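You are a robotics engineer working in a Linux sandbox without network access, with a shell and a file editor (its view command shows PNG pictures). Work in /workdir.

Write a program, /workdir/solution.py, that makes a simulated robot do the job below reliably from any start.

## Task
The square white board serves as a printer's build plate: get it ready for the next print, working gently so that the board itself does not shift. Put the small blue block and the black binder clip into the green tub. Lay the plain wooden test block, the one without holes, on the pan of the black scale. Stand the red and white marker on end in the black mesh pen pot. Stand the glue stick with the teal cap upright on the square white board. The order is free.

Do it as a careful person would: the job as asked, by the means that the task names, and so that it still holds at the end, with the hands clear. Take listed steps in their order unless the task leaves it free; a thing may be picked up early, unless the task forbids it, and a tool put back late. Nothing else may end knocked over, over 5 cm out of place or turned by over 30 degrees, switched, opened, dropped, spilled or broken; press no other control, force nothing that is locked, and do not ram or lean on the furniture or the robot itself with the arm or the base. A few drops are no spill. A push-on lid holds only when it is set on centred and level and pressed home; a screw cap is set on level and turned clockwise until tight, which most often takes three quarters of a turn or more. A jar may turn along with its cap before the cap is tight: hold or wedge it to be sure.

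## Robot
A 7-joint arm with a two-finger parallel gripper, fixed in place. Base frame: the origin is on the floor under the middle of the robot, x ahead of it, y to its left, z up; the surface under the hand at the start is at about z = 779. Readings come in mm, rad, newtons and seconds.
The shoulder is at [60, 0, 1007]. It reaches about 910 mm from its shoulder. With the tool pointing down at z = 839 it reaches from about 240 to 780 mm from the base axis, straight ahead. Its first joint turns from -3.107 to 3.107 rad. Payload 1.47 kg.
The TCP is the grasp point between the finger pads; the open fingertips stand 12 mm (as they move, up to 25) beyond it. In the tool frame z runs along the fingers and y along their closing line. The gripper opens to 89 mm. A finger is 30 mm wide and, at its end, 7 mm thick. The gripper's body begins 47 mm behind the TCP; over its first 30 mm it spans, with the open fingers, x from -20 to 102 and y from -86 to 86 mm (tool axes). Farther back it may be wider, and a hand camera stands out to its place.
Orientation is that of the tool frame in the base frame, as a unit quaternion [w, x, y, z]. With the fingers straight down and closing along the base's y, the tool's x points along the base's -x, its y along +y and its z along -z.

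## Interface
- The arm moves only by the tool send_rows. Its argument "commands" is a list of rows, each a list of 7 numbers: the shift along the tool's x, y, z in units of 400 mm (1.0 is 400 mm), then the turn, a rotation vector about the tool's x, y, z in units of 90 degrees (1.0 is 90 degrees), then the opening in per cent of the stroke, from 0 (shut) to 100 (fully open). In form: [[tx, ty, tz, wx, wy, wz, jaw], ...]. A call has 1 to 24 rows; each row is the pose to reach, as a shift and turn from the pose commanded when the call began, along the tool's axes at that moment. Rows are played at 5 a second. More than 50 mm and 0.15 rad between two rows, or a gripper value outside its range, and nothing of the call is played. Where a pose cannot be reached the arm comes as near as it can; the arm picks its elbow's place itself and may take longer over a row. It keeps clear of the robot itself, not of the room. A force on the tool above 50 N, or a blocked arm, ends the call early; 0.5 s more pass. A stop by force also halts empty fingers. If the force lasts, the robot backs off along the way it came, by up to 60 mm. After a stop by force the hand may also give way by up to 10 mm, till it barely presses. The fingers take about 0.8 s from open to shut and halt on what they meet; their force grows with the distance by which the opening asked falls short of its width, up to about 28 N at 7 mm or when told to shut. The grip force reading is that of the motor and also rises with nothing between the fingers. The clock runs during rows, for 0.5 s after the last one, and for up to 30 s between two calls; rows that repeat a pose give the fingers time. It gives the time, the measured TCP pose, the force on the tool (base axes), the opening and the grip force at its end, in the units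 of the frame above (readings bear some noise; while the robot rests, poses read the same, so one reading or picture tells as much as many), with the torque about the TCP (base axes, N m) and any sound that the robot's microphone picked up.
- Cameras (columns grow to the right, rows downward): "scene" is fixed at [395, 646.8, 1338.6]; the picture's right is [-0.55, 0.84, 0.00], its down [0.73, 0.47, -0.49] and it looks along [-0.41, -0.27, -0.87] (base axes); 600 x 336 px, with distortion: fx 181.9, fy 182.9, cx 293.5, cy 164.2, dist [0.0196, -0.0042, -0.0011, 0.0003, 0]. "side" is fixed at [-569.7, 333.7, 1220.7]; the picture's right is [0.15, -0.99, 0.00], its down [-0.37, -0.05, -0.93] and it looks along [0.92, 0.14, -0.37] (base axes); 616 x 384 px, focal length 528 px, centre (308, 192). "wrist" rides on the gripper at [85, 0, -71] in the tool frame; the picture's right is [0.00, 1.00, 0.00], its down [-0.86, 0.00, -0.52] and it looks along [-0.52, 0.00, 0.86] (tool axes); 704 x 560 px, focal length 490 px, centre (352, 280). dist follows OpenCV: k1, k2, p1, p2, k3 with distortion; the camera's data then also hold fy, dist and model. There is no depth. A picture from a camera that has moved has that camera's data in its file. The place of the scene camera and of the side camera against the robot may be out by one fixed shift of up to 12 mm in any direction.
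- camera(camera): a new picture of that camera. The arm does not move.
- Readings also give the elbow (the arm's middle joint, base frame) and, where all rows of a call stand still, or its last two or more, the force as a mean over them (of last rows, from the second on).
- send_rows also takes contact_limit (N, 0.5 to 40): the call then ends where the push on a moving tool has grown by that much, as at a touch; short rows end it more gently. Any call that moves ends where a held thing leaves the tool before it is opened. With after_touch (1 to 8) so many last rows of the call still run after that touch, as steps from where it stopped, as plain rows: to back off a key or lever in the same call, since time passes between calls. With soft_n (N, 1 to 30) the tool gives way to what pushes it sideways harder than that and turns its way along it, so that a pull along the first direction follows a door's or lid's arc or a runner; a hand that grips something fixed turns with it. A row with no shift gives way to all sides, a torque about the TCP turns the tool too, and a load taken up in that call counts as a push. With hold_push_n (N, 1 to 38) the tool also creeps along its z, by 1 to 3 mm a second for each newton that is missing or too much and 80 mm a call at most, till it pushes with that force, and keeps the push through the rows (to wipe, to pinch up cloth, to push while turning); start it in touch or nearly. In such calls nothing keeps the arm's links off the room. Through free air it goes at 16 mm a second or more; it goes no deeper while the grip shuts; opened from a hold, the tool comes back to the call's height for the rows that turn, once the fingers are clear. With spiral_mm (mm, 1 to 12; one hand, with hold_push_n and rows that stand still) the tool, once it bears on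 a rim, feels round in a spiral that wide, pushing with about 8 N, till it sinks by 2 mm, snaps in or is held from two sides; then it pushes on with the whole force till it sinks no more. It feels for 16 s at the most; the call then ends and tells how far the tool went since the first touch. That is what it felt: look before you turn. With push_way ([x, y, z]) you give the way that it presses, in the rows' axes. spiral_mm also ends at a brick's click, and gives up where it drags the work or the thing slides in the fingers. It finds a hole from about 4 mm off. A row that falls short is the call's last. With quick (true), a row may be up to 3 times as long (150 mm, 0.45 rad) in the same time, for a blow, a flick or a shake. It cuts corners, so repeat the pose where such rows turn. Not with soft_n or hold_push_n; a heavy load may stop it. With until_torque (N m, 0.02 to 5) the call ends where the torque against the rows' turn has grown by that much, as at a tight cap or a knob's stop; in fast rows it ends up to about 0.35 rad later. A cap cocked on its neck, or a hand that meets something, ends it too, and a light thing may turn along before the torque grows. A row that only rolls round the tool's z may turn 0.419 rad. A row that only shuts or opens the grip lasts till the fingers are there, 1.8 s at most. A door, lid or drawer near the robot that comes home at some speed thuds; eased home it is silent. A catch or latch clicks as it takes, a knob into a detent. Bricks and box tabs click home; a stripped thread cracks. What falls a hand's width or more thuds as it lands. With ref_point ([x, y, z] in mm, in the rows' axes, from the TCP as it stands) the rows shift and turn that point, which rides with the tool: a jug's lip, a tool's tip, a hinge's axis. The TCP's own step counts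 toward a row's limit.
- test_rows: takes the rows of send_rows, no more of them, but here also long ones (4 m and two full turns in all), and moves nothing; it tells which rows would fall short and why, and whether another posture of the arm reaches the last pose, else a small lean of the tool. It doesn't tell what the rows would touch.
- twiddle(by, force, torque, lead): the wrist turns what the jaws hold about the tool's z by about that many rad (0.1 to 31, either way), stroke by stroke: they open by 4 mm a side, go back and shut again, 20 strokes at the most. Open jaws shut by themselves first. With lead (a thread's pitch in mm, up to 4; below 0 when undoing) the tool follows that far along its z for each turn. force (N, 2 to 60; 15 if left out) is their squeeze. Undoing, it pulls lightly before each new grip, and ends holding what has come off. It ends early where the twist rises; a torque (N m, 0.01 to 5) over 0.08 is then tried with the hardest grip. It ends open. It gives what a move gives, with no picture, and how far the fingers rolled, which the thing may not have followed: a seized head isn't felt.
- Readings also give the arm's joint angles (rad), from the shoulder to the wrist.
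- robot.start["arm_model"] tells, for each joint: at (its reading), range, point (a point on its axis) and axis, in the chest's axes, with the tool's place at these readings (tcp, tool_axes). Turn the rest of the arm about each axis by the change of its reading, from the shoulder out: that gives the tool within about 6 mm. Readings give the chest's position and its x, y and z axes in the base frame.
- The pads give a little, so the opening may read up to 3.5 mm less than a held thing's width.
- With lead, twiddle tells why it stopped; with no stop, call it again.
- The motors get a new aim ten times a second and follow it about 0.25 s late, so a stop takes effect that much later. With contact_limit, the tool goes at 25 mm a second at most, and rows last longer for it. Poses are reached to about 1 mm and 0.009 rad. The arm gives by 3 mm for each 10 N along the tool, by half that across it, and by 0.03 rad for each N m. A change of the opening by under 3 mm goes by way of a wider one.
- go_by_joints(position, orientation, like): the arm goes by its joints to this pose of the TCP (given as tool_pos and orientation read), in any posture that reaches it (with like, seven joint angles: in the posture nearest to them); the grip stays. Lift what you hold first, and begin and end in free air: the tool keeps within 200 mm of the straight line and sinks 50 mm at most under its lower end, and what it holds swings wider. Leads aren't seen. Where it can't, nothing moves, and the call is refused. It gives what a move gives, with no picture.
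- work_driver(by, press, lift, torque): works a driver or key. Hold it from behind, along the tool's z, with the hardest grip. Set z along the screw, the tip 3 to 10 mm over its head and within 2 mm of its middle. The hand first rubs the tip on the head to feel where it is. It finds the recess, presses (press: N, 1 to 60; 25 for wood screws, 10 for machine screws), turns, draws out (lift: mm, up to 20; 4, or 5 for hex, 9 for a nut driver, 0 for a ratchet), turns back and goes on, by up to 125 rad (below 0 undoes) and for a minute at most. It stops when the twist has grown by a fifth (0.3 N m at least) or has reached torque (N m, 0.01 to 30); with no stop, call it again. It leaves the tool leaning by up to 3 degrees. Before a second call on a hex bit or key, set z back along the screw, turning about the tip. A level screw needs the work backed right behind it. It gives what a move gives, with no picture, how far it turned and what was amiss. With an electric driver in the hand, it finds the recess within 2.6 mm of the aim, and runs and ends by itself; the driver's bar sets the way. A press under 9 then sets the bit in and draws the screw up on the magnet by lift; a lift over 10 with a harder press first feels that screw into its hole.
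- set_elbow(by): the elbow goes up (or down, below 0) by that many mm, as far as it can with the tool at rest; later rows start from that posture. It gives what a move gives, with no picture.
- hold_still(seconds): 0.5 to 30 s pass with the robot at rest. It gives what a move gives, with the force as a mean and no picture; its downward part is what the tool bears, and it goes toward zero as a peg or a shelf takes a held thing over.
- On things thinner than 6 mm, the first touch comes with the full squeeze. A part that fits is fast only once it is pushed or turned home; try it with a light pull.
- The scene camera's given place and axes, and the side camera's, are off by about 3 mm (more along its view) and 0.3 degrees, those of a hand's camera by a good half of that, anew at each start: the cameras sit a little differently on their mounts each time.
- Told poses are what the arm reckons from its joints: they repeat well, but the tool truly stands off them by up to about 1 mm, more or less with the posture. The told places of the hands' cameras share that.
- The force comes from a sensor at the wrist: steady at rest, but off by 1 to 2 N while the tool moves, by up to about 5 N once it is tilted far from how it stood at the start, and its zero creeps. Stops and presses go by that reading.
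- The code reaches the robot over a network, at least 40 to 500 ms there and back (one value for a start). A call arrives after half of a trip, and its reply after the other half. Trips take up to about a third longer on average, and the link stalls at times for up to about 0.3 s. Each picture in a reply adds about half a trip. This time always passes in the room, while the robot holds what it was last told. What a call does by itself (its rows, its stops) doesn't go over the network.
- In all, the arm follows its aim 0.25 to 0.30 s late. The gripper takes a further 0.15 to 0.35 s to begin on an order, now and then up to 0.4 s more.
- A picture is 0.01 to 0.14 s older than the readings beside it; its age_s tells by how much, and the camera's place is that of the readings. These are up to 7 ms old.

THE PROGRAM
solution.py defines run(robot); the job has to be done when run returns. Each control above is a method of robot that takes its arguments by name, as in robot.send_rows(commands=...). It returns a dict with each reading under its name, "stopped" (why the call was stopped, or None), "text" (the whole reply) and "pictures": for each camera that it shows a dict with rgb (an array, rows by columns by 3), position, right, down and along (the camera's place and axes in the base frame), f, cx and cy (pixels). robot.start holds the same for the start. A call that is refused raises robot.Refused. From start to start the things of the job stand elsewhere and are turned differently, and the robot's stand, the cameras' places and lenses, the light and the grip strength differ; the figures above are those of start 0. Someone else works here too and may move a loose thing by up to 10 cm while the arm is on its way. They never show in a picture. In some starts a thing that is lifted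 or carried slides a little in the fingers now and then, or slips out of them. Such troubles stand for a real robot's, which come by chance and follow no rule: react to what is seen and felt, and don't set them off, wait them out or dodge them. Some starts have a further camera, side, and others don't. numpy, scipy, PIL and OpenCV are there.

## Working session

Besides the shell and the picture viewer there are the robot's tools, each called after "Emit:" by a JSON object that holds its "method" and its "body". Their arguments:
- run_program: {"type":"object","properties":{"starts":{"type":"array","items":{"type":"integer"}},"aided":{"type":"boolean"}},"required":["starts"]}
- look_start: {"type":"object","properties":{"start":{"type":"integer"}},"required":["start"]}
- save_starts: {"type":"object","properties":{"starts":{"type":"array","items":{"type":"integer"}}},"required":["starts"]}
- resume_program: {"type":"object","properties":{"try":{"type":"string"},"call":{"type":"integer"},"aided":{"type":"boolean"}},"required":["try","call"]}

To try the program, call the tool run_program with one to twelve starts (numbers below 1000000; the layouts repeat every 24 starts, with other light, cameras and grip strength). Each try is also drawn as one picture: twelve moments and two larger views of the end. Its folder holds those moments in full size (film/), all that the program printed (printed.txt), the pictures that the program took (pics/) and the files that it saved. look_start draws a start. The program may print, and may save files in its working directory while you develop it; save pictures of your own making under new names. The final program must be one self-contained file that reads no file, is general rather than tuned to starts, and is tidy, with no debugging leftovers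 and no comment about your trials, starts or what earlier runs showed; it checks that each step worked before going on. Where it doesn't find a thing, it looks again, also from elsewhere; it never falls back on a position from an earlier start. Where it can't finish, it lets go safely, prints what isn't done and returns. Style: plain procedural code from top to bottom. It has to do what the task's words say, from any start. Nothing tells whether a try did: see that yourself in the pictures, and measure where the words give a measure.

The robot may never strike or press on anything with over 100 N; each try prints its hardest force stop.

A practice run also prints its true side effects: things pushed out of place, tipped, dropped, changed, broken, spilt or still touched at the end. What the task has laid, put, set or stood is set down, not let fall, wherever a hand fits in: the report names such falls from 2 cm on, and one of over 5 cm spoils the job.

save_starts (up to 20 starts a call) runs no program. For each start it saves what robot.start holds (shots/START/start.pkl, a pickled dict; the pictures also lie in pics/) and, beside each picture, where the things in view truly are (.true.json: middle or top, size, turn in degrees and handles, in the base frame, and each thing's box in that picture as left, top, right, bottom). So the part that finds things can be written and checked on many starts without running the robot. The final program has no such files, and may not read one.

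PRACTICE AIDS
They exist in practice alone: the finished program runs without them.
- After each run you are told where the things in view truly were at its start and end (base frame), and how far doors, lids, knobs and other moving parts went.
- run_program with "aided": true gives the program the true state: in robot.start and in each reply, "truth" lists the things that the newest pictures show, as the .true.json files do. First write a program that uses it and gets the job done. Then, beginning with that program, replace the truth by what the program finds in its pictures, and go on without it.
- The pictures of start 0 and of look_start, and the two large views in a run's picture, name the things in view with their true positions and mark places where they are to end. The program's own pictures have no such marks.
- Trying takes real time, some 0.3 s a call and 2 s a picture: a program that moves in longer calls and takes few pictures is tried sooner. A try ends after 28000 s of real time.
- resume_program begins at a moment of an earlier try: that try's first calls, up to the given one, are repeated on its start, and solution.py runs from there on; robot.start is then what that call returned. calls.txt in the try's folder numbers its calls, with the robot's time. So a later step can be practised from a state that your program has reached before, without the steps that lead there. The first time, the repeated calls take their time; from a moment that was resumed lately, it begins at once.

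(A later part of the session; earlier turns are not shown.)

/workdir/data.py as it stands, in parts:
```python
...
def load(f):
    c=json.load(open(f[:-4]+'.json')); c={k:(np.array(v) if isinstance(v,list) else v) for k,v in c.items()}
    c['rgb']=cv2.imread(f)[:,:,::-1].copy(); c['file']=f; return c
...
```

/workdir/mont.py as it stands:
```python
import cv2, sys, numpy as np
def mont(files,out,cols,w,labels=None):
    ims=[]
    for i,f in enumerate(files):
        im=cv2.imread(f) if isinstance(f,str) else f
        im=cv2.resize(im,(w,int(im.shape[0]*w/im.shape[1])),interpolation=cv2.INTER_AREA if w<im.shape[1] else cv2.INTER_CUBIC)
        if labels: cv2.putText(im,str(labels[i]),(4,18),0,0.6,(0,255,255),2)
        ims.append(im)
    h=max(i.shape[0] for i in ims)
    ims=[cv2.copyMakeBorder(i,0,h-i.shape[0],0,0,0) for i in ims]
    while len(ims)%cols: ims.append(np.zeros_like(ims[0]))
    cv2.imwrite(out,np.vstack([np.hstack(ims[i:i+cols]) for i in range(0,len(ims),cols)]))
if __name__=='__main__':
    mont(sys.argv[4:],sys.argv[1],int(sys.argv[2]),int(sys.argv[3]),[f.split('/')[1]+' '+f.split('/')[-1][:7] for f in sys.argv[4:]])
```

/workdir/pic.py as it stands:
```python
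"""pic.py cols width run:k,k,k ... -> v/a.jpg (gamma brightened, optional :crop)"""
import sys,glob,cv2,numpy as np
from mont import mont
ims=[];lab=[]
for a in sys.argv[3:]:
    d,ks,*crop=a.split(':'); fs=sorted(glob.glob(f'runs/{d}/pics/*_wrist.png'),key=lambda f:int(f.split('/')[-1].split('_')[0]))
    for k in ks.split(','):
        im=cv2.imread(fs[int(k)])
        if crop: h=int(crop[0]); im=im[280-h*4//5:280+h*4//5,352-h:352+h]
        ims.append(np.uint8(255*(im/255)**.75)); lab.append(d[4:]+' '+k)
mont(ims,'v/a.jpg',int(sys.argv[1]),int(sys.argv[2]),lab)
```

```bash
cd /workdir && grep -h -B1 "set_elbow" runs/010*/log.txt | grep -v "^--" | sed 's/.*q\[/[/' | paste - - | awk -F'[][,]' '{ if ($3>0.5 || $3<-0.5) print }' | head -12
for s in 0 1; do grep -n -m1 -B14 "BLOCKED clip" runs/010_start$s/log.txt | sed 's/q\[.*\]//' | cut -c1-170; done; grep -n -m1 -B14 "BLOCKED block" runs/010_start8/log.txt | sed 's/q\[.*\]//' | cut -c1-170; grep -n -B3 "NOT CONFIRMED" runs/010_start13/log.txt | grep "pic\|NOT" | head -20
```

```text
[0.4, 0.7, 1.2, 1.8, -0.1, 0.7, -0.3]  	[0.7, 0.4, 0.7, 1.8, 0.5, 0.7, -0.7]  
      true marker [422, 534, 916, 180, 105]	[1.6, 0.5, -0.2, 1.9, -1.6, 1.3, 2.4]  
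      true marker [408, 484, 914, 94, 90]	[1.7, 0.6, -0.4, 1.8, -1.3, 1.4, 2.3]  
[1.5, -0.6, -0.8, 2.4, -0.7, 0.8, 0.5]  	[0.8, -0.4, -0.1, 2.5, -0.1, 0.6, 0.1]  
[2.5, 0.6, -1.1, 2.0, 0.6, 0.8, 0.0]  	[2.1, 0.4, -0.6, 2.0, 0.2, 0.6, 0.3]  
[2.5, 0.6, -1.1, 2.0, 0.6, 0.8, 0.0]  	[2.2, 0.4, -0.7, 2.0, 0.3, 0.6, 0.3]  
[2.5, 0.6, -1.0, 2.0, 0.6, 0.7, 0.1]  	[2.1, 0.4, -0.6, 2.0, 0.2, 0.6, 0.3]  
      true marker [669, 340, 913, -8, 90]	[1.1, 0.7, -0.3, 1.7, -1.6, 1.1, 2.4]  
[0.3, 0.8, 0.8, 1.3, -0.0, 0.8, -0.4]  	[0.4, 0.7, 0.5, 1.2, 0.3, 0.8, -0.6]  
[0.2, 0.9, 0.9, 1.3, -0.1, 0.8, -0.3]  	[0.5, 0.7, 0.5, 1.2, 0.4, 0.8, -0.6]  
[0.1, 0.7, 1.5, 2.0, -0.2, 0.7, -0.3]  	[0.3, 0.3, 1.1, 2.0, 0.5, 0.7, -0.8]  
[0.0, 0.6, 2.2, 1.9, -0.7, 1.1, 0.5]  	[-0.4, 0.4, 2.4, 1.9, -0.4, 1.0, 0.3]  
134-  #125 camera pic35
135-found tub [ 14. 654. 788.] err [-1.4, -1.2, 0.0] -0 [  0.04   0.09   0.01 759.95] 4
136-  #127 send_rows 7 t189.5 [67.3, 568.3, 983.8] o88.9 F[0.9, -0.1, 1.3]   
137-  #128 camera pic36
138-  #130 send_rows 6 t192.8 [153.0, 577.1, 989.4] o88.9 F[-0.2, 0.2, 1.9]   
139-  #131 camera pic37
140-found clip [ 85. 549. 773.] BIGERR [0.9, -0.2, 17.9] 179 [  0.41   0.23   0.32 764.95] 12
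141-clip cost 13.9 lean/roll [10.  0.] 52.0
142-  #133 send_rows 11 t197.3 [84.6, 548.0, 854.7] o51.7 F[0.3, 0.1, 0.6]   
143-  #134 camera pic38
144-still clip 1.85
145-  #135 send_rows 22 t200.8 [85.3, 549.7, 808.2] o51.7 F[-0.2, -0.5, 0.9]  stopped in row 4: the force on the tool changed by as much as was asked; the commanded pos 
146-touch 14.97
147-  #136 send_rows 1 t201.8 [85.4, 549.6, 811.8] o51.7 F[0.0, -0.1, 0.1]   
148:BLOCKED clip
156-  #150 camera pic44
157-found tub [237. 476. 788.] err [-0.5, -0.4, 0.0] -0 [  0.09   0.11   0.01 760.31] 4
158-  #152 send_rows 14 t208.6 [353.6, 380.0, 989.8] o88.8 F[-0.3, 0.5, -0.1]   
159-  #153 camera pic45
160-  #155 send_rows 14 t212.7 [198.7, 459.1, 989.7] o88.8 F[-0.6, 0.1, 0.3]   
161-  #156 camera pic46
162-found clip [344. 412. 769.] err [1.4, -0.3, 0.1] 2 [  0.65   0.44   0.4  760.1 ] 6
163-clip cost 12.94 lean/roll [-0.  0.] 52.0
164-  #158 send_rows 18 t218.0 [344.6, 412.2, 847.3] o52.1 F[-0.2, 0.0, 0.4]   
165-  #159 camera pic47
166-still clip 1.54
167-  #160 send_rows 22 t221.0 [344.4, 412.9, 802.7] o52.1 F[-0.3, 0.0, 2.2]  stopped in row 3: the force on the tool changed by as much as was asked; the commanded pos 
168-touch 16.55
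169-  #161 send_rows 1 t221.8 [344.0, 412.0, 806.8] o52.1 F[-0.4, 0.7, 0.8]   
170:BLOCKED clip
159-  #150 camera pic44
160-  #152 send_rows 7 t200.4 [102.7, 647.6, 988.4] o88.8 F[0.3, 1.1, 0.6]   
161-  #153 camera pic45
162-found tub [ 14. 668. 788.] err [-0.3, -0.7, 0.0] -0 [  0.03   0.13   0.04 760.37] 4
163-  #155 send_rows 8 t203.3 [88.4, 497.6, 964.8] o88.8 F[-0.3, 0.2, 0.3]   
164-  #156 camera pic46
165-  #158 send_rows 6 t205.7 [175.7, 503.2, 971.8] o88.8 F[0.3, 0.4, 0.6]   
166-  #159 camera pic47
167-found block [ 91. 535. 773.] BIGERR [0.5, -0.4, 8.6] -9 [  0.83   0.91   0.14 768.59] 2
168-block cost 9.76 lean/roll [0. 0.] 37.0
169-  #161 send_rows 17 t210.9 [91.1, 535.0, 857.2] o36.3 F[0.2, -0.2, 0.0]   
170-  #162 send_rows 22 t214.1 [91.1, 534.7, 803.0] o36.3 F[0.1, 0.6, 1.0]  stopped in row 5: the force on the tool changed by as much as was asked; the commanded pos 
171-touch 7.91
172-  #163 send_rows 1 t215.0 [91.0, 534.5, 805.1] o36.3 F[0.2, 0.3, 0.3]   
173:BLOCKED block
156-  #153 camera pic43
158-  #156 camera pic44
159:NOT CONFIRMED clip [277.37 458.98 787.53] 4
171-  #174 camera pic50
173-  #177 camera pic51
174:NOT CONFIRMED clip [281.66 423.33 793.5 ] 3
220-  #226 camera pic66
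222-  #229 camera pic67
223:NOT CONFIRMED clip [256.5 441.1 787.5] 2
237-  #250 camera pic74
239-  #253 camera pic75
240:NOT CONFIRMED clip [154.21 324.48 793.5 ] 5
246-  #262 camera pic78
248-  #265 camera pic79
249:NOT CONFIRMED clip [ 71.21 309.69 793.5 ] 8
300-  #335 camera pic98
301:NOT CONFIRMED clip [141.41 261.05 793.5 ] 5
360-  #396 camera pic117
362-  #399 camera pic118
363:NOT CONFIRMED block [182.55 559.36 783.57] 2
```

```bash
cd /workdir && python pic.py 3 500 010_start0:38 010_start1:47 010_start8:46:150 010_start13:41,42,64,65,115,116:150
```

```text
(no output)
```

View /workdir/v/a.jpg

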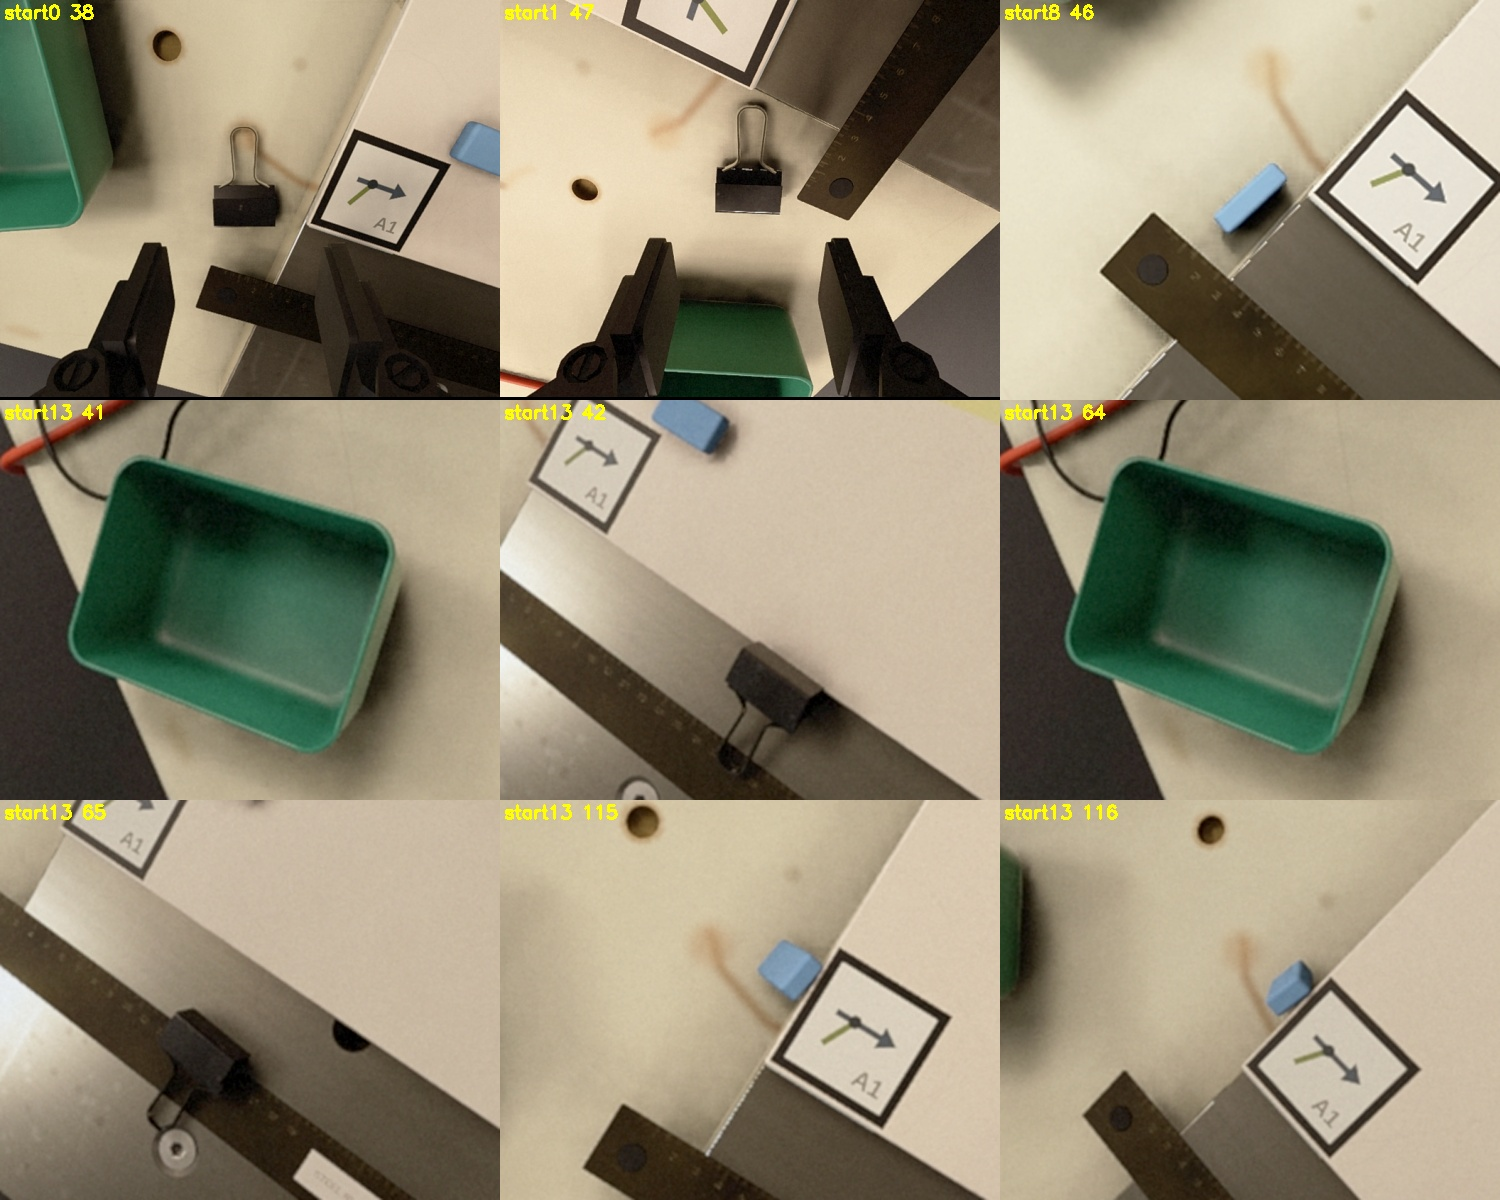

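```bash
cd /workdir && cat > landed.py <<'E'
import sys,glob,json,numpy as np
for d in sorted(sum((glob.glob(a+'*') for a in sys.argv[1:]),[])):
    try: C=json.load(open(d+'/calls.json')); L=open(d+'/log.txt').read().split('\n')
    except Exception: continue
    B=next((c['truth']['board'] for c in C if 'board' in c['truth']),None)
    if not B: continue
    a=-np.radians(B['yaw']); R=np.array([[np.cos(a),-np.sin(a)],[np.sin(a),np.cos(a)]])
    loc=lambda p:np.r_[R@(np.array(p[:2])-B['centre'][:2]),p[2]].round().astype(int).tolist()
    n=0; out=[]
    for l in L:
        if l.startswith('  #'): n=int(l.split()[0][1:])
        if l.startswith('SLIP'):
            k=l.split()[1]; c=next(c for c in C if c['n']==n)
            t=[c2['truth'][k] for c2 in C if n+1<c2['n']<n+16 and k in c2['truth']]
            out.append(f"{k} tool{loc(c['tool_pos'])}"+(f" -> {loc(t[-1]['centre'])} tilt {t[-1].get('tilt',0):.0f}" if t else ' ?'))
    if out: print(d[5:],' | '.join(out))
E
python landed.py runs/007 runs/008 runs/009; echo; python landed.py runs/010; grep -n "true pot" runs/010_start0/log.txt runs/010_start13/log.txt
```

```text
008_start111 marker tool[144, -123, 888] -> [123, -83, 795] tilt 36 | marker tool[144, -128, 888] -> [125, -90, 795] tilt 36
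008_start112 glue tool[-5, 51, 940] -> [89, 88, 798] tilt 90
008_start113 marker tool[196, -100, 996] -> [188, -134, 787] tilt 54 | glue tool[-25, 37, 940] -> [66, 94, 833] tilt 0
008_start117 marker tool[93, -147, 958] -> [104, -106, 793] tilt 36 | marker tool[156, -150, 1050] -> [369, -398, 8] tilt 54
009_start112 wood tool[-48, 70, 877] -> [-56, 74, 793] tilt 0
009_start117 wood tool[38, 79, 876] -> [31, 79, 793] tilt 0
009_start123 clip tool[-109, -43, 866] -> [-38, -53, 793] tilt 0 | wood tool[-240, 82, 871] -> [-169, 74, 791] tilt 5
009_start130 clip tool[23, -132, 865] -> [119, -140, 793] tilt 0

010_start0 clip tool[95, -97, 878] -> [109, -60, 793] tilt 0 | clip tool[-233, -132, 867] -> [-188, -145, 762] tilt 166 | marker tool[92, 70, 870] -> [76, 32, 794] tilt 0 | marker tool[90, 78, 828] -> [78, 31, 795] tilt 90 | marker tool[120, 14, 904] -> [132, -16, 793] tilt 54 | glue tool[229, 150, 920] -> [241, 170, 827] tilt 0
010_start1 clip tool[5, -113, 864] -> [43, -93, 793] tilt 0 | clip tool[-263, -192, 867] -> [-188, -168, 768] tilt 0 | wood tool[-270, 81, 868] -> [-247, 85, 786] tilt 0 | marker tool[137, -24, 881] -> [97, 20, 794] tilt 18 | glue tool[122, 7, 919] -> [215, 8, 792] tilt 90 | glue tool[42, 12, 926] -> [48, 23, 833] tilt 0
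010_start13 clip tool[60, -117, 865] -> [61, -130, 793] tilt 0 | clip tool[-32, -141, 865] -> [-5, -177, 791] tilt 5 | clip tool[-34, -168, 864] -> [-43, -211, 787] tilt 0 | block tool[-170, -134, 866] -> [-163, -117, 776] tilt 67 | marker tool[109, 33, 950] -> [246, 3, 787] tilt 145 | glue tool[176, -123, 921] -> [321, -187, 792] tilt 90 | glue tool[109, -72, 917] -> [181, -101, 795] tilt 94
010_start2 clip tool[-96, -84, 866] -> [-79, -95, 800] tilt 13 | block tool[-226, -137, 865] -> [-216, -125, 764] tilt 0 | marker tool[110, -28, 872] -> [112, 20, 794] tilt 0 | marker tool[57, -10, 957] -> [14, -67, 795] tilt 54
010_start22 clip tool[-267, -146, 865] -> [-277, -134, 772] tilt 0 | marker tool[73, -13, 956] -> [45, 8, 852] tilt 90
010_start3 clip tool[-61, -9, 866] -> [-54, -38, 793] tilt 0 | block tool[-203, -149, 866] -> [-174, -132, 764] tilt 180 | marker tool[51, -19, 957] -> [104, 48, 793] tilt 36 | marker tool[89, 4, 874] -> [127, 37, 795] tilt 108 | marker tool[39, 43, 902] -> [70, 86, 795] tilt 54
010_start6 clip tool[-307, -225, 853] -> [-329, -227, 772] tilt 0 | marker tool[43, -12, 960] -> [60, -10, 852] tilt 90 | glue tool[-7, -61, 876] -> [0, -66, 798] tilt 90 | marker tool[95, -63, 946] -> [152, -73, 793] tilt 178 | marker tool[120, -89, 955] -> [89, -59, 852] tilt 90
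010_start8 block tool[-176, -101, 866] -> [-168, -166, 768] tilt 90 | glue tool[152, 145, 919] -> [238, 129, 792] tilt 90
runs/010_start0/log.txt:8:      true pot [413, 306, 783, 168, 0]
runs/010_start0/log.txt:363:      true pot [417, 303, 796, 170, 0]
runs/010_start0/log.txt:368:      true pot [436, 297, 783, 170, 0]
runs/010_start13/log.txt:8:      true pot [373, 211, 783, -51, 0]
runs/010_start13/log.txt:580:      true pot [347, 233, 783, -56, 0]
```

```bash
cd /workdir && sed -n 535,600p runs/010_start13/log.txt | sed 's/q\[.*\]//' | cut -c1-140 | grep -v camera; echo; sed -n 335,372p runs/010_start0/log.txt | sed 's/q\[.*\]//' | cut -c1-140 | grep -v camera
```

```text
  #602 send_rows 12 t716.2 [464.8, 443.0, 1037.0] o88.8 F[-0.4, -0.2, 0.5]   
  #605 send_rows 6 t718.3 [535.8, 390.7, 1043.8] o88.8 F[-0.6, -0.2, 0.4]   
found marker [577. 370. 788.] err [0.1, 0.9, 5.9] -1 [  0.17   0.17   0.01 779.01] 16
marker cost 5.67 lean/roll [-5.  0.] 39.0
  #608 send_rows 14 t722.4 [624.9, 379.9, 868.7] o38.7 F[-0.7, -0.4, 0.0]   
still marker 0.48
  #610 send_rows 22 t727.0 [624.4, 380.8, 804.4] o38.7 F[-1.1, -0.4, 1.3]  stopped in row 11: the force on the tool changed by as much as wa
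touch -2.31
  #611 send_rows 1 t727.9 [624.6, 380.5, 806.6] o38.7 F[-0.4, -0.1, 0.3]   
GONE marker -0.05
  #613 send_rows 4 t729.5 [624.5, 379.8, 869.1] o38.7 F[-0.8, -0.1, 0.4]   
===== marker
  #615 send_rows 15 t733.2 [393.5, 227.5, 1038.9] o88.4 F[-0.4, -0.3, 0.4]   
  #618 send_rows 6 t735.3 [458.5, 156.4, 1046.1] o88.4 F[-0.4, 0.1, 0.6]   
  #619 set_elbow 0 t736.5 [458.5, 156.0, 1046.9] o88.4 F[-0.6, -0.1, 0.2]   
found pot [371. 211. 828.] err [-1.7, 0.2, 0.0] 0 [  0.43   0.43   0.11 781.99] 1
  #622 send_rows 9 t739.2 [547.0, 349.4, 982.4] o88.4 F[-0.6, -0.2, 0.5]   
  #625 send_rows 6 t741.2 [606.2, 283.8, 989.4] o88.4 F[-0.6, -0.1, 0.6]   
found marker [577. 369. 788.] err [0.4, 0.3, 5.9] -1 [  0.12   0.11   0.   775.68] 16
marker cost 5.66 lean/roll [-5.  0.] 39.0
  #628 send_rows 12 t744.7 [625.3, 379.8, 868.9] o38.4 F[-0.6, -0.4, 0.5]   
  #629 send_rows 22 t749.1 [624.7, 380.2, 804.7] o38.4 F[-0.7, -0.3, 1.2]  stopped in row 11: the force on the tool changed by as much as wa
touch -2.01
  #630 send_rows 1 t749.9 [624.7, 379.9, 806.7] o38.4 F[-0.5, -0.1, 0.3]   
  #631 send_rows 2 t751.5 [624.7, 379.9, 806.7] o16.8 F[-0.6, -0.1, 0.4]   
  #632 send_rows 4 t753.0 [624.8, 379.3, 868.7] o16.8 F[-0.5, -0.2, 0.0]   
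      true marker [584, 369, 819, -167, 136]
NOT LOW
  #634 send_rows 24 t758.6 [513.9, 452.8, 957.1] o16.8 F[-0.9, -0.4, 0.7]   
      true marker [552, 421, 914, -41, 68]
  #636 send_rows 2 t759.7 [510.6, 457.8, 960.6] o16.8 F[-0.7, -0.4, 0.1]   
      true marker [551, 428, 919, -36, 66]
  #637 set_elbow 0 t761.5 [510.4, 457.7, 960.5] o16.8 F[-0.5, -0.5, 0.2]   
  #639 send_rows 19 t766.1 [358.6, 223.9, 1024.6] o16.8 F[-0.8, -0.7, 0.8]   
      true marker [394, 188, 982, -45, 66]
  #640 send_rows 17 t773.2 [358.2, 223.8, 894.2] o16.8 F[-0.7, -0.1, 1.4]  stopped in row 14: the force on the tool changed by as much as wa
      true marker [393, 188, 852, -45, 66]
      true pot [347, 233, 783, -56, 0]
set down marker -4.81
  #641 send_rows 2 t774.9 [358.3, 225.0, 893.8] o26.8 F[-0.8, -0.3, 0.3]   
      true marker [393, 191, 844, -49, 74]
  #642 send_rows 7 t776.9 [357.8, 223.6, 1025.1] o26.8 F[-0.5, -0.4, 0.2]   
  #644 send_rows 24 t782.4 [383.7, 226.0, 1022.8] o88.8 F[-0.8, -0.2, 0.6]   
  #646 send_rows 4 t784.0 [394.7, 225.8, 1038.4] o88.8 F[-0.9, -0.2, 0.4]   
  #649 send_rows 7 t786.3 [457.9, 157.1, 1045.7] o88.8 F[-0.5, -0.4, 0.4]   
  #650 set_elbow 0 t787.4 [457.6, 157.1, 1046.1] o88.8 F[-0.8, -0.1, 0.2]   
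found pot [346. 234. 828.] err [-1.0, 0.7, 0.0] 0 [  0.37   0.63   0.32 785.57] 1
  #653 send_rows 6 t789.5 [371.3, 254.2, 1039.4] o88.8 F[-0.6, -0.1, 0.5]   
  #656 send_rows 6 t791.6 [441.4, 189.2, 1046.5] o88.8 F[-0.4, 0.0, 0.3]   
  #657 set_elbow 0 t792.9 [441.1, 189.3, 1046.3] o88.8 F[-0.8, -0.2, 0.5]   
  #660 send_rows 12 t796.1 [321.4, 335.9, 1046.2] o88.8 F[-0.9, -0.3, 0.5]   
INSIDE marker [ 30.54 -23.78 123.43   1.17]
===== clip

found pot [410. 306. 828.] err [-3.1, -0.4, 0.0] 0 [  0.5    0.32   0.12 783.69] 1
  #320 send_rows 10 t455.2 [378.4, 470.9, 987.7] o88.9 F[0.7, 0.1, 0.6]   
  #323 send_rows 7 t459.0 [457.5, 427.9, 991.1] o88.9 F[0.7, 0.1, 1.5]   
found marker [402. 508. 794.] err [-2.0, -0.1, -0.1] -0 [  0.22   0.22   0.03 787.91] 16
marker cost 7.56 lean/roll [-5.  0.] 39.0
  #326 send_rows 13 t463.2 [446.0, 530.5, 875.4] o38.8 F[-0.9, -0.2, -0.3]   
still marker 0.74
  #328 send_rows 22 t468.3 [444.6, 530.2, 810.5] o38.8 F[-0.9, -0.1, 0.4]  stopped in row 11: the force on the tool changed by as much as wa
touch -2.21
  #329 send_rows 1 t469.2 [444.5, 529.9, 812.5] o38.8 F[-0.6, -0.2, 0.1]   
still marker 0.86
  #331 send_rows 2 t471.6 [444.5, 530.0, 812.6] o20.1 F[-0.8, -0.3, 0.1]   
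  #332 send_rows 4 t473.4 [444.8, 530.7, 875.0] o20.5 F[-0.8, -0.2, -0.2]   
      true marker [406, 509, 837, 28, 14]
NOT LOW
  #334 send_rows 24 t480.4 [389.6, 527.9, 958.8] o20.5 F[-1.1, 0.7, -2.8]   
      true marker [427, 526, 914, 173, 103]
  #336 send_rows 2 t481.8 [383.0, 533.4, 960.5] o20.5 F[-1.5, 0.6, -2.7]   
      true marker [422, 534, 916, 180, 105]
  #337 set_elbow 0 t483.7 [382.9, 533.7, 960.8] o20.5 F[-1.4, 0.5, -3.1]   
  #339 send_rows 15 t487.8 [392.0, 309.7, 1023.7] o20.5 F[-1.9, 1.2, -3.6]   
      true marker [429, 300, 979, 164, 104]
  #340 send_rows 17 t491.9 [391.5, 310.2, 948.3] o20.1 F[-2.4, 0.6, -3.6]  stopped in row 4: the force on the tool changed by as much as was
      true marker [439, 297, 908, 164, 116]
      true pot [417, 303, 796, 170, 0]
set down marker 49.29
BLOCKED marker
  #341 send_rows 4 t493.5 [392.3, 309.8, 1024.8] o20.1 F[-2.1, 0.7, -3.7]   
      true marker [439, 297, 984, 165, 115]
      true pot [436, 297, 783, 170, 0]
  #343 send_rows 24 t499.4 [443.1, 529.5, 866.1] o17.5 F[-0.7, -0.3, -0.7]   
      true marker [413, 505, 820, 34, 57]
  #345 send_rows 1 t500.6 [445.3, 530.6, 874.0] o17.5 F[-0.9, -0.4, -0.6]   
      true marker [415, 506, 828, 35, 56]
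```

```bash
cd /workdir && cat > inhand.py <<'E'
import sys,glob,json,numpy as np
from scipy.spatial.transform import Rotation as Ro
k=sys.argv[1]
for d in sorted(sum((glob.glob(a+'*') for a in sys.argv[2:]),[])):
    try: C=json.load(open(d+'/calls.json'))
    except Exception: continue
    seq=[];out=[]
    for c in C:
        if 'tool_pos' not in c: continue
        t=c['truth'].get(k) if isinstance(c['truth'],dict) else None
        w,x,y,z=c['orientation']; R=Ro.from_quat([x,y,z,w]).as_matrix()
        if c['finger_force']>8 and c['opening']>5:
            if t:
                p=((np.array(t['centre'])-c['tool_pos'])@R)
                if np.linalg.norm(p)<85 and abs(p[1])<20:
                    if not seq: head=f"o{c['opening']:.0f} f{c['finger_force']:.0f} "
                    if not seq or np.abs(p[[0,2]]-seq[-1]).max()>2.5: seq.append(p[[0,2]])
        elif seq: out.append(head+'>'.join(f"{a:.0f},{b:.0f}" for a,b in seq)); seq=[]
    print(d[5:],' | '.join(out))
E
python inhand.py marker runs/007 runs/008 runs/009 runs/010; for k in glue wood clip block; do echo $k; python inhand.py $k runs/007 runs/008 runs/009 runs/010 | grep ">"; done
```

```text
007_start0 o20 f28 -43,22
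007_start111 o20 f28 -46,23
007_start113 o20 f28 -42,32
007_start115 o17 f28 -40,31
008_start109 o20 f28 -39,34
008_start111 o20 f28 -48,23 | o18 f28 -48,22 | o18 f28 -48,20
008_start112 o20 f27 -41,32
008_start113 o20 f28 -41,32 | o18 f27 -40,37
008_start117 o20 f27 -43,32 | o20 f26 -40,33
008_start119 o20 f28 -42,33
008_start4 o20 f28 -41,34
008_start5 o20 f28 -48,23
009_start112 o16 f27 -50,16
009_start117 o17 f26 -46,23
009_start123 o17 f27 -47,23
009_start127 o20 f28 -45,22
009_start130 o20 f28 -47,23
009_start133 o17 f28 -50,16
009_start137 o20 f28 -47,23
009_start142 o20 f20 -47,22
010_start0 o20 f28 -46,23 | o20 f28 -44,23>-41,42>-36,53>-34,49 | o18 f28 -45,21 | o18 f28 -46,24
010_start1 o20 f27 -46,23 | o19 f27 -47,22
010_start13 o17 f28 -49,15 | o17 f28 -47,24>-37,53
010_start2 o20 f28 -47,23 | o20 f28 -46,23 | o17 f28 -48,22
010_start22 o20 f27 -47,23
010_start3 o17 f26 -46,23 | o20 f26 -44,24 | o18 f26 -45,22 | o17 f25 -46,25
010_start6 o20 f28 -47,23 | o25 f28 -65,8 | o25 f28 -69,-28 | o17 f28 -47,23 | o20 f27 -44,24
010_start8 o20 f28 -49,15
glue
007_start115 o24 f28 -2,32>-2,43
008_start111 o24 f28 1,32>1,36
008_start117 o24 f26 1,33>1,38
008_start119 o25 f28 -4,32>-5,36
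009_start127 o24 f28 -8,31>-12,39>-11,34
010_start8 o25 f28 -7,32 | o24 f28 -30,16>-27,17
wood
007_start0 o42 f28 2,25>0,28
008_start111 o42 f28 2,23>1,25
008_start112 o42 f27 1,25>-1,30
clip
008_start113 o32 f28 -14,18>-14,24 | o17 f28 -35,19
009_start127 o32 f28 -14,17>-14,21 | o17 f28 36,19
block
009_start142 o17 f20 -1,21>-1,24
010_start3 o17 f26 1,21 | o17 f26 1,21>2,24
```

```bash
cd /workdir && grep -n " 761\.\| 753\.0\|752\.9" runs/010_start13/calls.txt | cut -c1-100; grep -n " 483\.\| 473\." runs/010_start0/calls.txt | cut -c1-100; grep -A12 "^marker cost" runs/009_start142/log.txt | grep send_rows | cut -c1-80;  grep -A12 "^marker cost" runs/009_start133/log.txt | grep send_rows | cut -c1-80; head -3 runs/010_start0/calls.txt | cut -c1-200
```

```text
640:640 753.0 s send_rows
645:645 761.5 s set_elbow
646:646 761.6 s test_rows
336:336 473.4 s send_rows
337:337 473.7 s test_rows
341:341 483.7 s set_elbow
  #182 send_rows 10 t236.6 [417.7, 521.1, 874.6] o39.2 F[0.0, 0.2, 0.0] q[1.2, 0
  #184 send_rows 22 t241.2 [417.9, 520.5, 810.3] o39.2 F[0.0, -0.2, 0.7] q[1.2, 
  #185 send_rows 1 t242.1 [417.2, 520.9, 812.3] o39.2 F[0.0, -0.1, 0.4] q[1.2, 0
  #187 send_rows 2 t244.0 [417.2, 520.9, 812.1] o20.0 F[0.1, -0.1, 0.3] q[1.2, 0
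  #188 send_rows 4 t245.4 [418.1, 520.9, 875.2] o20.0 F[0.0, 0.3, -0.4] q[1.2, 0
  #188 send_rows 10 t325.1 [543.4, 523.6, 873.7] o39.1 F[-0.2, 0.2, -0.3] q[1.0,
  #190 send_rows 22 t330.5 [544.0, 523.5, 810.1] o39.1 F[-0.3, -0.8, 0.4] q[1.0,
  #191 send_rows 1 t331.7 [544.1, 523.8, 812.2] o39.1 F[0.0, 0.2, -0.1] q[1.0, 1
  #193 send_rows 2 t334.3 [544.1, 523.8, 812.0] o16.8 F[0.1, 0.0, -0.1] q[1.0, 1
  #194 send_rows 4 t336.1 [543.8, 523.9, 874.1] o16.8 F[0.2, 0.4, -1.1] q[0.9, 1
1 0.2 s test_rows
2 5.0 s send_rows
3 5.2 s camera
```

```bash
cd /workdir && cat > solution.py <<'E'
def run(robot):
    robot.camera(camera="wrist"); robot.camera(camera="scene")
E
grep -A20 "^marker cost" runs/009_start142/log.txt | grep "send_rows\|go_by" | cut -c1-80 | tail -4;  grep -A22 "^marker cost" runs/009_start133/log.txt | grep "send_rows\|go_by" | cut -c1-80 | tail -5
```

```text
  #188 send_rows 4 t245.4 [418.1, 520.9, 875.2] o20.0 F[0.0, 0.3, -0.4] q[1.2, 0
  #190 send_rows 24 t251.1 [390.3, 547.7, 955.4] o20.0 F[0.2, -1.5, -0.8] q[0.5,
  #192 send_rows 1 t252.1 [388.1, 549.2, 961.3] o20.0 F[0.2, -1.4, -0.5] q[0.5, 
  #194 send_rows 16 t256.1 [472.0, 336.7, 1023.8] o20.0 F[0.0, -1.0, -1.0] q[0.3
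  #196 send_rows 24 t342.4 [475.4, 522.0, 957.5] o16.8 F[-0.3, -0.1, 0.3] q[1.8,
  #198 send_rows 3 t344.4 [468.6, 532.3, 960.1] o16.8 F[-0.4, -0.1, 0.4] q[1.8, 
  #199 go_by_joints 0 t346.9 [468.7, 532.4, 961.3] o16.3 F[-0.3, -0.2, 0.3] q[1.
  #201 send_rows 22 t352.7 [358.2, 224.4, 1024.8] o16.3 F[-0.2, -0.2, 0.1] q[1.3
  #202 send_rows 17 t359.4 [357.6, 225.0, 899.3] o16.3 F[-0.4, -0.4, 1.3] q[1.3,
```

Emit:
{"method": "resume_program", "body": {"try": "010_start13", "call": 645}}

```text
start 13: the program ran to its end; ended at 761 s after 2 calls; force stops 0; side effects: none; picture: runs/011_start13/film.png
truly, at the start (base frame, mm): small block eraser middle [268.0, 538.0, 789.0], turned -45.0 degrees; small parts tub middle [8.0, 598.0, 787.0], turned 0.0 degrees; binder clip middle [378.0, 395.0, 793.0], turned 64.0 degrees; wooden stop block middle [403.0, 629.0, 793.0], turned -45.0 degrees; kitchen scale pan top [253.0, 805.0, 778.0], turned -45.0 degrees; marker pen middle [504.0, 496.0, 794.0], turned -144.0 degrees; pen pot top [373.0, 211.0, 783.0], turned -51.0 degrees; glue stick middle [468.0, 156.0, 827.0], turned 63.0 degrees; square work board middle [398.0, 538.0, 782.0], turned -44.0 degrees; shavings bin middle [-102.0, 752.0, 859.0], turned -51.0 degrees; electric pencil sharpener middle [-84.0, 752.0, 840.0], turned -51.0 degrees; small barrel plug middle [-52.0, 708.0, 781.0], turned 39.0 degrees; steel ruler middle [229.0, 412.0, 780.0], turned -44.0 degrees
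truly, at the end (base frame, mm): small block eraser middle [199.0, 567.0, 776.0], turned -53.0 degrees; small parts tub middle [8.0, 598.0, 787.0], turned 0.0 degrees; binder clip middle [221.0, 416.0, 787.0], turned 132.0 degrees; wooden stop block middle [254.0, 805.0, 786.0], turned -90.0 degrees; kitchen scale pan top [253.0, 805.0, 778.0], turned -45.0 degrees; marker pen middle [568.0, 436.0, 791.0], turned 172.0 degrees; pen pot top [373.0, 211.0, 783.0], turned -51.0 degrees; glue stick middle [468.0, 156.0, 827.0], turned 63.0 degrees; square work board middle [398.0, 538.0, 782.0], turned -44.0 degrees; sticky note middle [390.0, 529.0, 785.0], turned -39.0 degrees; unsharpened pencil middle [614.0, 655.0, 820.0], turned -126.0 degrees; unsharpened pencil middle [591.0, 682.0, 820.0], turned -126.0 degrees; unsharpened pencil middle [567.0, 702.0, 820.0], turned -126.0 degrees; thick cable connector middle [642.0, 255.0, 788.0], turned 72.0 degrees; unsharpened pencil middle [545.0, 724.0, 820.0], turned -126.0 degrees; narrow work board middle [582.0, 697.0, 782.0], turned -46.0 degrees
truly, parts that move: kitchen scale tare button slides from 0 (shut) to 2 (open) mm: -0 at the start, -0 to -0 on the way, -0 at the end; bin handle turns from 0 (shut) to 150 (open) degrees: -0 at the start, -0 to -0 on the way, -0 at the end
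```

Emit:
{"method": "resume_program", "body": {"try": "010_start0", "call": 341}}

```text
start 0: the program ran to its end; ended at 485 s after 2 calls; force stops 0; side effects: marker is still touched; picture: runs/012_start0/film.png
truly, at the start (base frame, mm): small block eraser middle [198.0, 537.0, 789.0], turned -45.0 degrees; small parts tub middle [15.0, 655.0, 787.0], turned -110.0 degrees; binder clip middle [341.0, 411.0, 793.0], turned -52.0 degrees; wooden stop block middle [332.0, 629.0, 793.0], turned -45.0 degrees; kitchen scale pan top [182.0, 805.0, 778.0], turned -45.0 degrees; marker pen middle [401.0, 532.0, 794.0], turned 36.0 degrees; pen pot top [413.0, 306.0, 783.0], turned 168.0 degrees; glue stick middle [617.0, 485.0, 827.0], turned 158.0 degrees; square work board middle [327.0, 538.0, 782.0], turned -44.0 degrees; steel ruler middle [158.0, 412.0, 780.0], turned -44.0 degrees; sticky note middle [319.0, 529.0, 785.0], turned -39.0 degrees; kitchen scale tare button middle [148.0, 692.0, 779.0], slid to -0.0 (shut 0.0, open 2.0); pen pot middle [413.0, 306.0, 828.0], turned 168.0 degrees; kitchen scale middle [169.0, 792.0, 769.0], turned -45.0 degrees
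truly, at the end (base frame, mm): small block eraser middle [4.0, 626.0, 768.0], turned -111.0 degrees; small parts tub middle [15.0, 655.0, 787.0], turned -110.0 degrees; binder clip middle [91.0, 564.0, 762.0], turned 156.0 degrees; wooden stop block middle [181.0, 804.0, 786.0], turned -75.0 degrees; kitchen scale pan top [182.0, 805.0, 778.0], turned -45.0 degrees; marker pen middle [422.0, 534.0, 916.0], turned 180.0 degrees; pen pot top [413.0, 306.0, 783.0], turned 168.0 degrees; glue stick middle [617.0, 485.0, 827.0], turned 158.0 degrees; square work board middle [327.0, 538.0, 782.0], turned -44.0 degrees; sticky note middle [319.0, 529.0, 785.0], turned -39.0 degrees; unsharpened pencil middle [543.0, 655.0, 820.0], turned -126.0 degrees; unsharpened pencil middle [521.0, 682.0, 820.0], turned -126.0 degrees; unsharpened pencil middle [496.0, 702.0, 820.0], turned -126.0 degrees; unsharpened pencil middle [474.0, 723.0, 820.0], turned -126.0 degrees; unsharpened pencil middle [449.0, 742.0, 820.0], turned -126.0 degrees; pencil tray middle [454.0, 733.0, 802.0], turned -44.0 degrees
truly, parts that move: kitchen scale tare button slides from 0 (shut) to 2 (open) mm: -0 at the start, -0 to -0 on the way, -0 at the end; bin handle turns from 0 (shut) to 150 (open) degrees: -0 at the start, -0 to -0 on the way, -0 at the end
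```

Emit:
{"method": "resume_program", "body": {"try": "009_start142", "call": 192}}

```text
start 142: the program ran to its end; ended at 253 s after 2 calls; force stops 0; side effects: marker is still touched; picture: runs/013_start142/film.png
truly, at the start (base frame, mm): small block eraser middle [233.0, 573.0, 789.0], turned -45.0 degrees; small parts tub middle [62.0, 672.0, 787.0], turned -53.0 degrees; binder clip middle [475.0, 573.0, 793.0], turned -56.0 degrees; wooden stop block middle [368.0, 665.0, 793.0], turned -45.0 degrees; kitchen scale pan top [218.0, 840.0, 778.0], turned -45.0 degrees; marker pen middle [406.0, 474.0, 794.0], turned 73.0 degrees; pen pot top [479.0, 354.0, 783.0], turned -92.0 degrees; glue stick middle [720.0, 522.0, 827.0], turned 71.0 degrees; square work board middle [362.0, 573.0, 782.0], turned -44.0 degrees; steel ruler middle [194.0, 447.0, 780.0], turned -45.0 degrees; sticky note middle [355.0, 564.0, 785.0], turned -39.0 degrees; pen pot middle [479.0, 354.0, 828.0], turned -92.0 degrees
truly, at the end (base frame, mm): small block eraser middle [45.0, 695.0, 768.0], turned 127.0 degrees; small parts tub middle [62.0, 672.0, 787.0], turned -53.0 degrees; binder clip middle [66.0, 666.0, 772.0], turned -53.0 degrees; wooden stop block middle [219.0, 839.0, 786.0], turned -75.0 degrees; kitchen scale pan top [218.0, 840.0, 778.0], turned -45.0 degrees; marker pen middle [388.0, 567.0, 912.0], turned -141.0 degrees; pen pot top [479.0, 354.0, 783.0], turned -92.0 degrees; glue stick middle [720.0, 522.0, 827.0], turned 71.0 degrees; square work board middle [362.0, 573.0, 782.0], turned -44.0 degrees; sticky note middle [355.0, 564.0, 785.0], turned -39.0 degrees; pen pot middle [479.0, 354.0, 828.0], turned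 -92.0 degrees; unsharpened pencil middle [579.0, 690.0, 820.0], turned -126.0 degrees; unsharpened pencil middle [532.0, 737.0, 820.0], turned -126.0 degrees; unsharpened pencil middle [556.0, 717.0, 820.0], turned -126.0 degrees; unsharpened pencil middle [510.0, 759.0, 820.0], turned -126.0 degrees; unsharpened pencil middle [484.0, 778.0, 820.0], turned -126.0 degrees
truly, parts that move: kitchen scale tare button slides from 0 (shut) to 2 (open) mm: -0 at the start, -0 to -0 on the way, -0 at the end
```

Emit:
{"method": "resume_program", "body": {"try": "009_start133", "call": 200}}

```text
start 133: the program ran to its end; ended at 346 s after 2 calls; force stops 0; side effects: marker is still touched; picture: runs/014_start133/film.png
truly, at the start (base frame, mm): small block eraser middle [268.0, 538.0, 789.0], turned -45.0 degrees; small parts tub middle [8.0, 598.0, 787.0], turned 0.0 degrees; binder clip middle [378.0, 395.0, 793.0], turned 64.0 degrees; wooden stop block middle [403.0, 629.0, 793.0], turned -45.0 degrees; kitchen scale pan top [253.0, 805.0, 778.0], turned -45.0 degrees; marker pen middle [504.0, 496.0, 794.0], turned -144.0 degrees; pen pot top [373.0, 211.0, 783.0], turned -51.0 degrees; glue stick middle [468.0, 156.0, 827.0], turned 63.0 degrees; square work board middle [398.0, 538.0, 782.0], turned -44.0 degrees; pen pot middle [373.0, 211.0, 828.0], turned -51.0 degrees; steel ruler middle [229.0, 412.0, 780.0], turned -44.0 degrees; sticky note middle [390.0, 529.0, 785.0], turned -39.0 degrees; thick cable connector middle [642.0, 255.0, 788.0], turned 72.0 degrees; thick black cable middle [505.0, 108.0, 753.0]
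truly, at the end (base frame, mm): small block eraser middle [-22.0, 600.0, 768.0], turned 180.0 degrees; small parts tub middle [8.0, 598.0, 787.0], turned 0.0 degrees; binder clip middle [15.0, 602.0, 772.0], turned 0.0 degrees; wooden stop block middle [253.0, 805.0, 786.0], turned -106.0 degrees; kitchen scale pan top [253.0, 805.0, 778.0], turned -45.0 degrees; marker pen middle [485.0, 525.0, 911.0], turned -22.0 degrees; pen pot top [373.0, 211.0, 783.0], turned -51.0 degrees; glue stick middle [468.0, 156.0, 827.0], turned 63.0 degrees; square work board middle [398.0, 538.0, 782.0], turned -44.0 degrees; sticky note middle [390.0, 529.0, 785.0], turned -39.0 degrees; unsharpened pencil middle [614.0, 655.0, 820.0], turned -126.0 degrees; unsharpened pencil middle [591.0, 682.0, 820.0], turned -126.0 degrees; unsharpened pencil middle [567.0, 702.0, 820.0], turned -126.0 degrees; unsharpened pencil middle [545.0, 724.0, 820.0], turned -126.0 degrees; unsharpened pencil middle [519.0, 742.0, 820.0], turned -126.0 degrees; pencil tray middle [525.0, 733.0, 802.0], turned -44.0 degrees
truly, parts that move: sharpener rotor turns from 0 (shut) to 360 (open) degrees: -0 at the start, -0 to -0 on the way, -0 at the end; kitchen scale tare button slides from 0 (shut) to 2 (open) mm: -0 at the start, -0 to -0 on the way, -0 at the end
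```

```bash
cd /workdir && python pic.py 3 600 012_start0:-1 013_start142:-1 014_start133:-1; ls runs/012_start0/pics
```

```text
383_wrist.json
383_wrist.png
384_scene.json
384_scene.png
```

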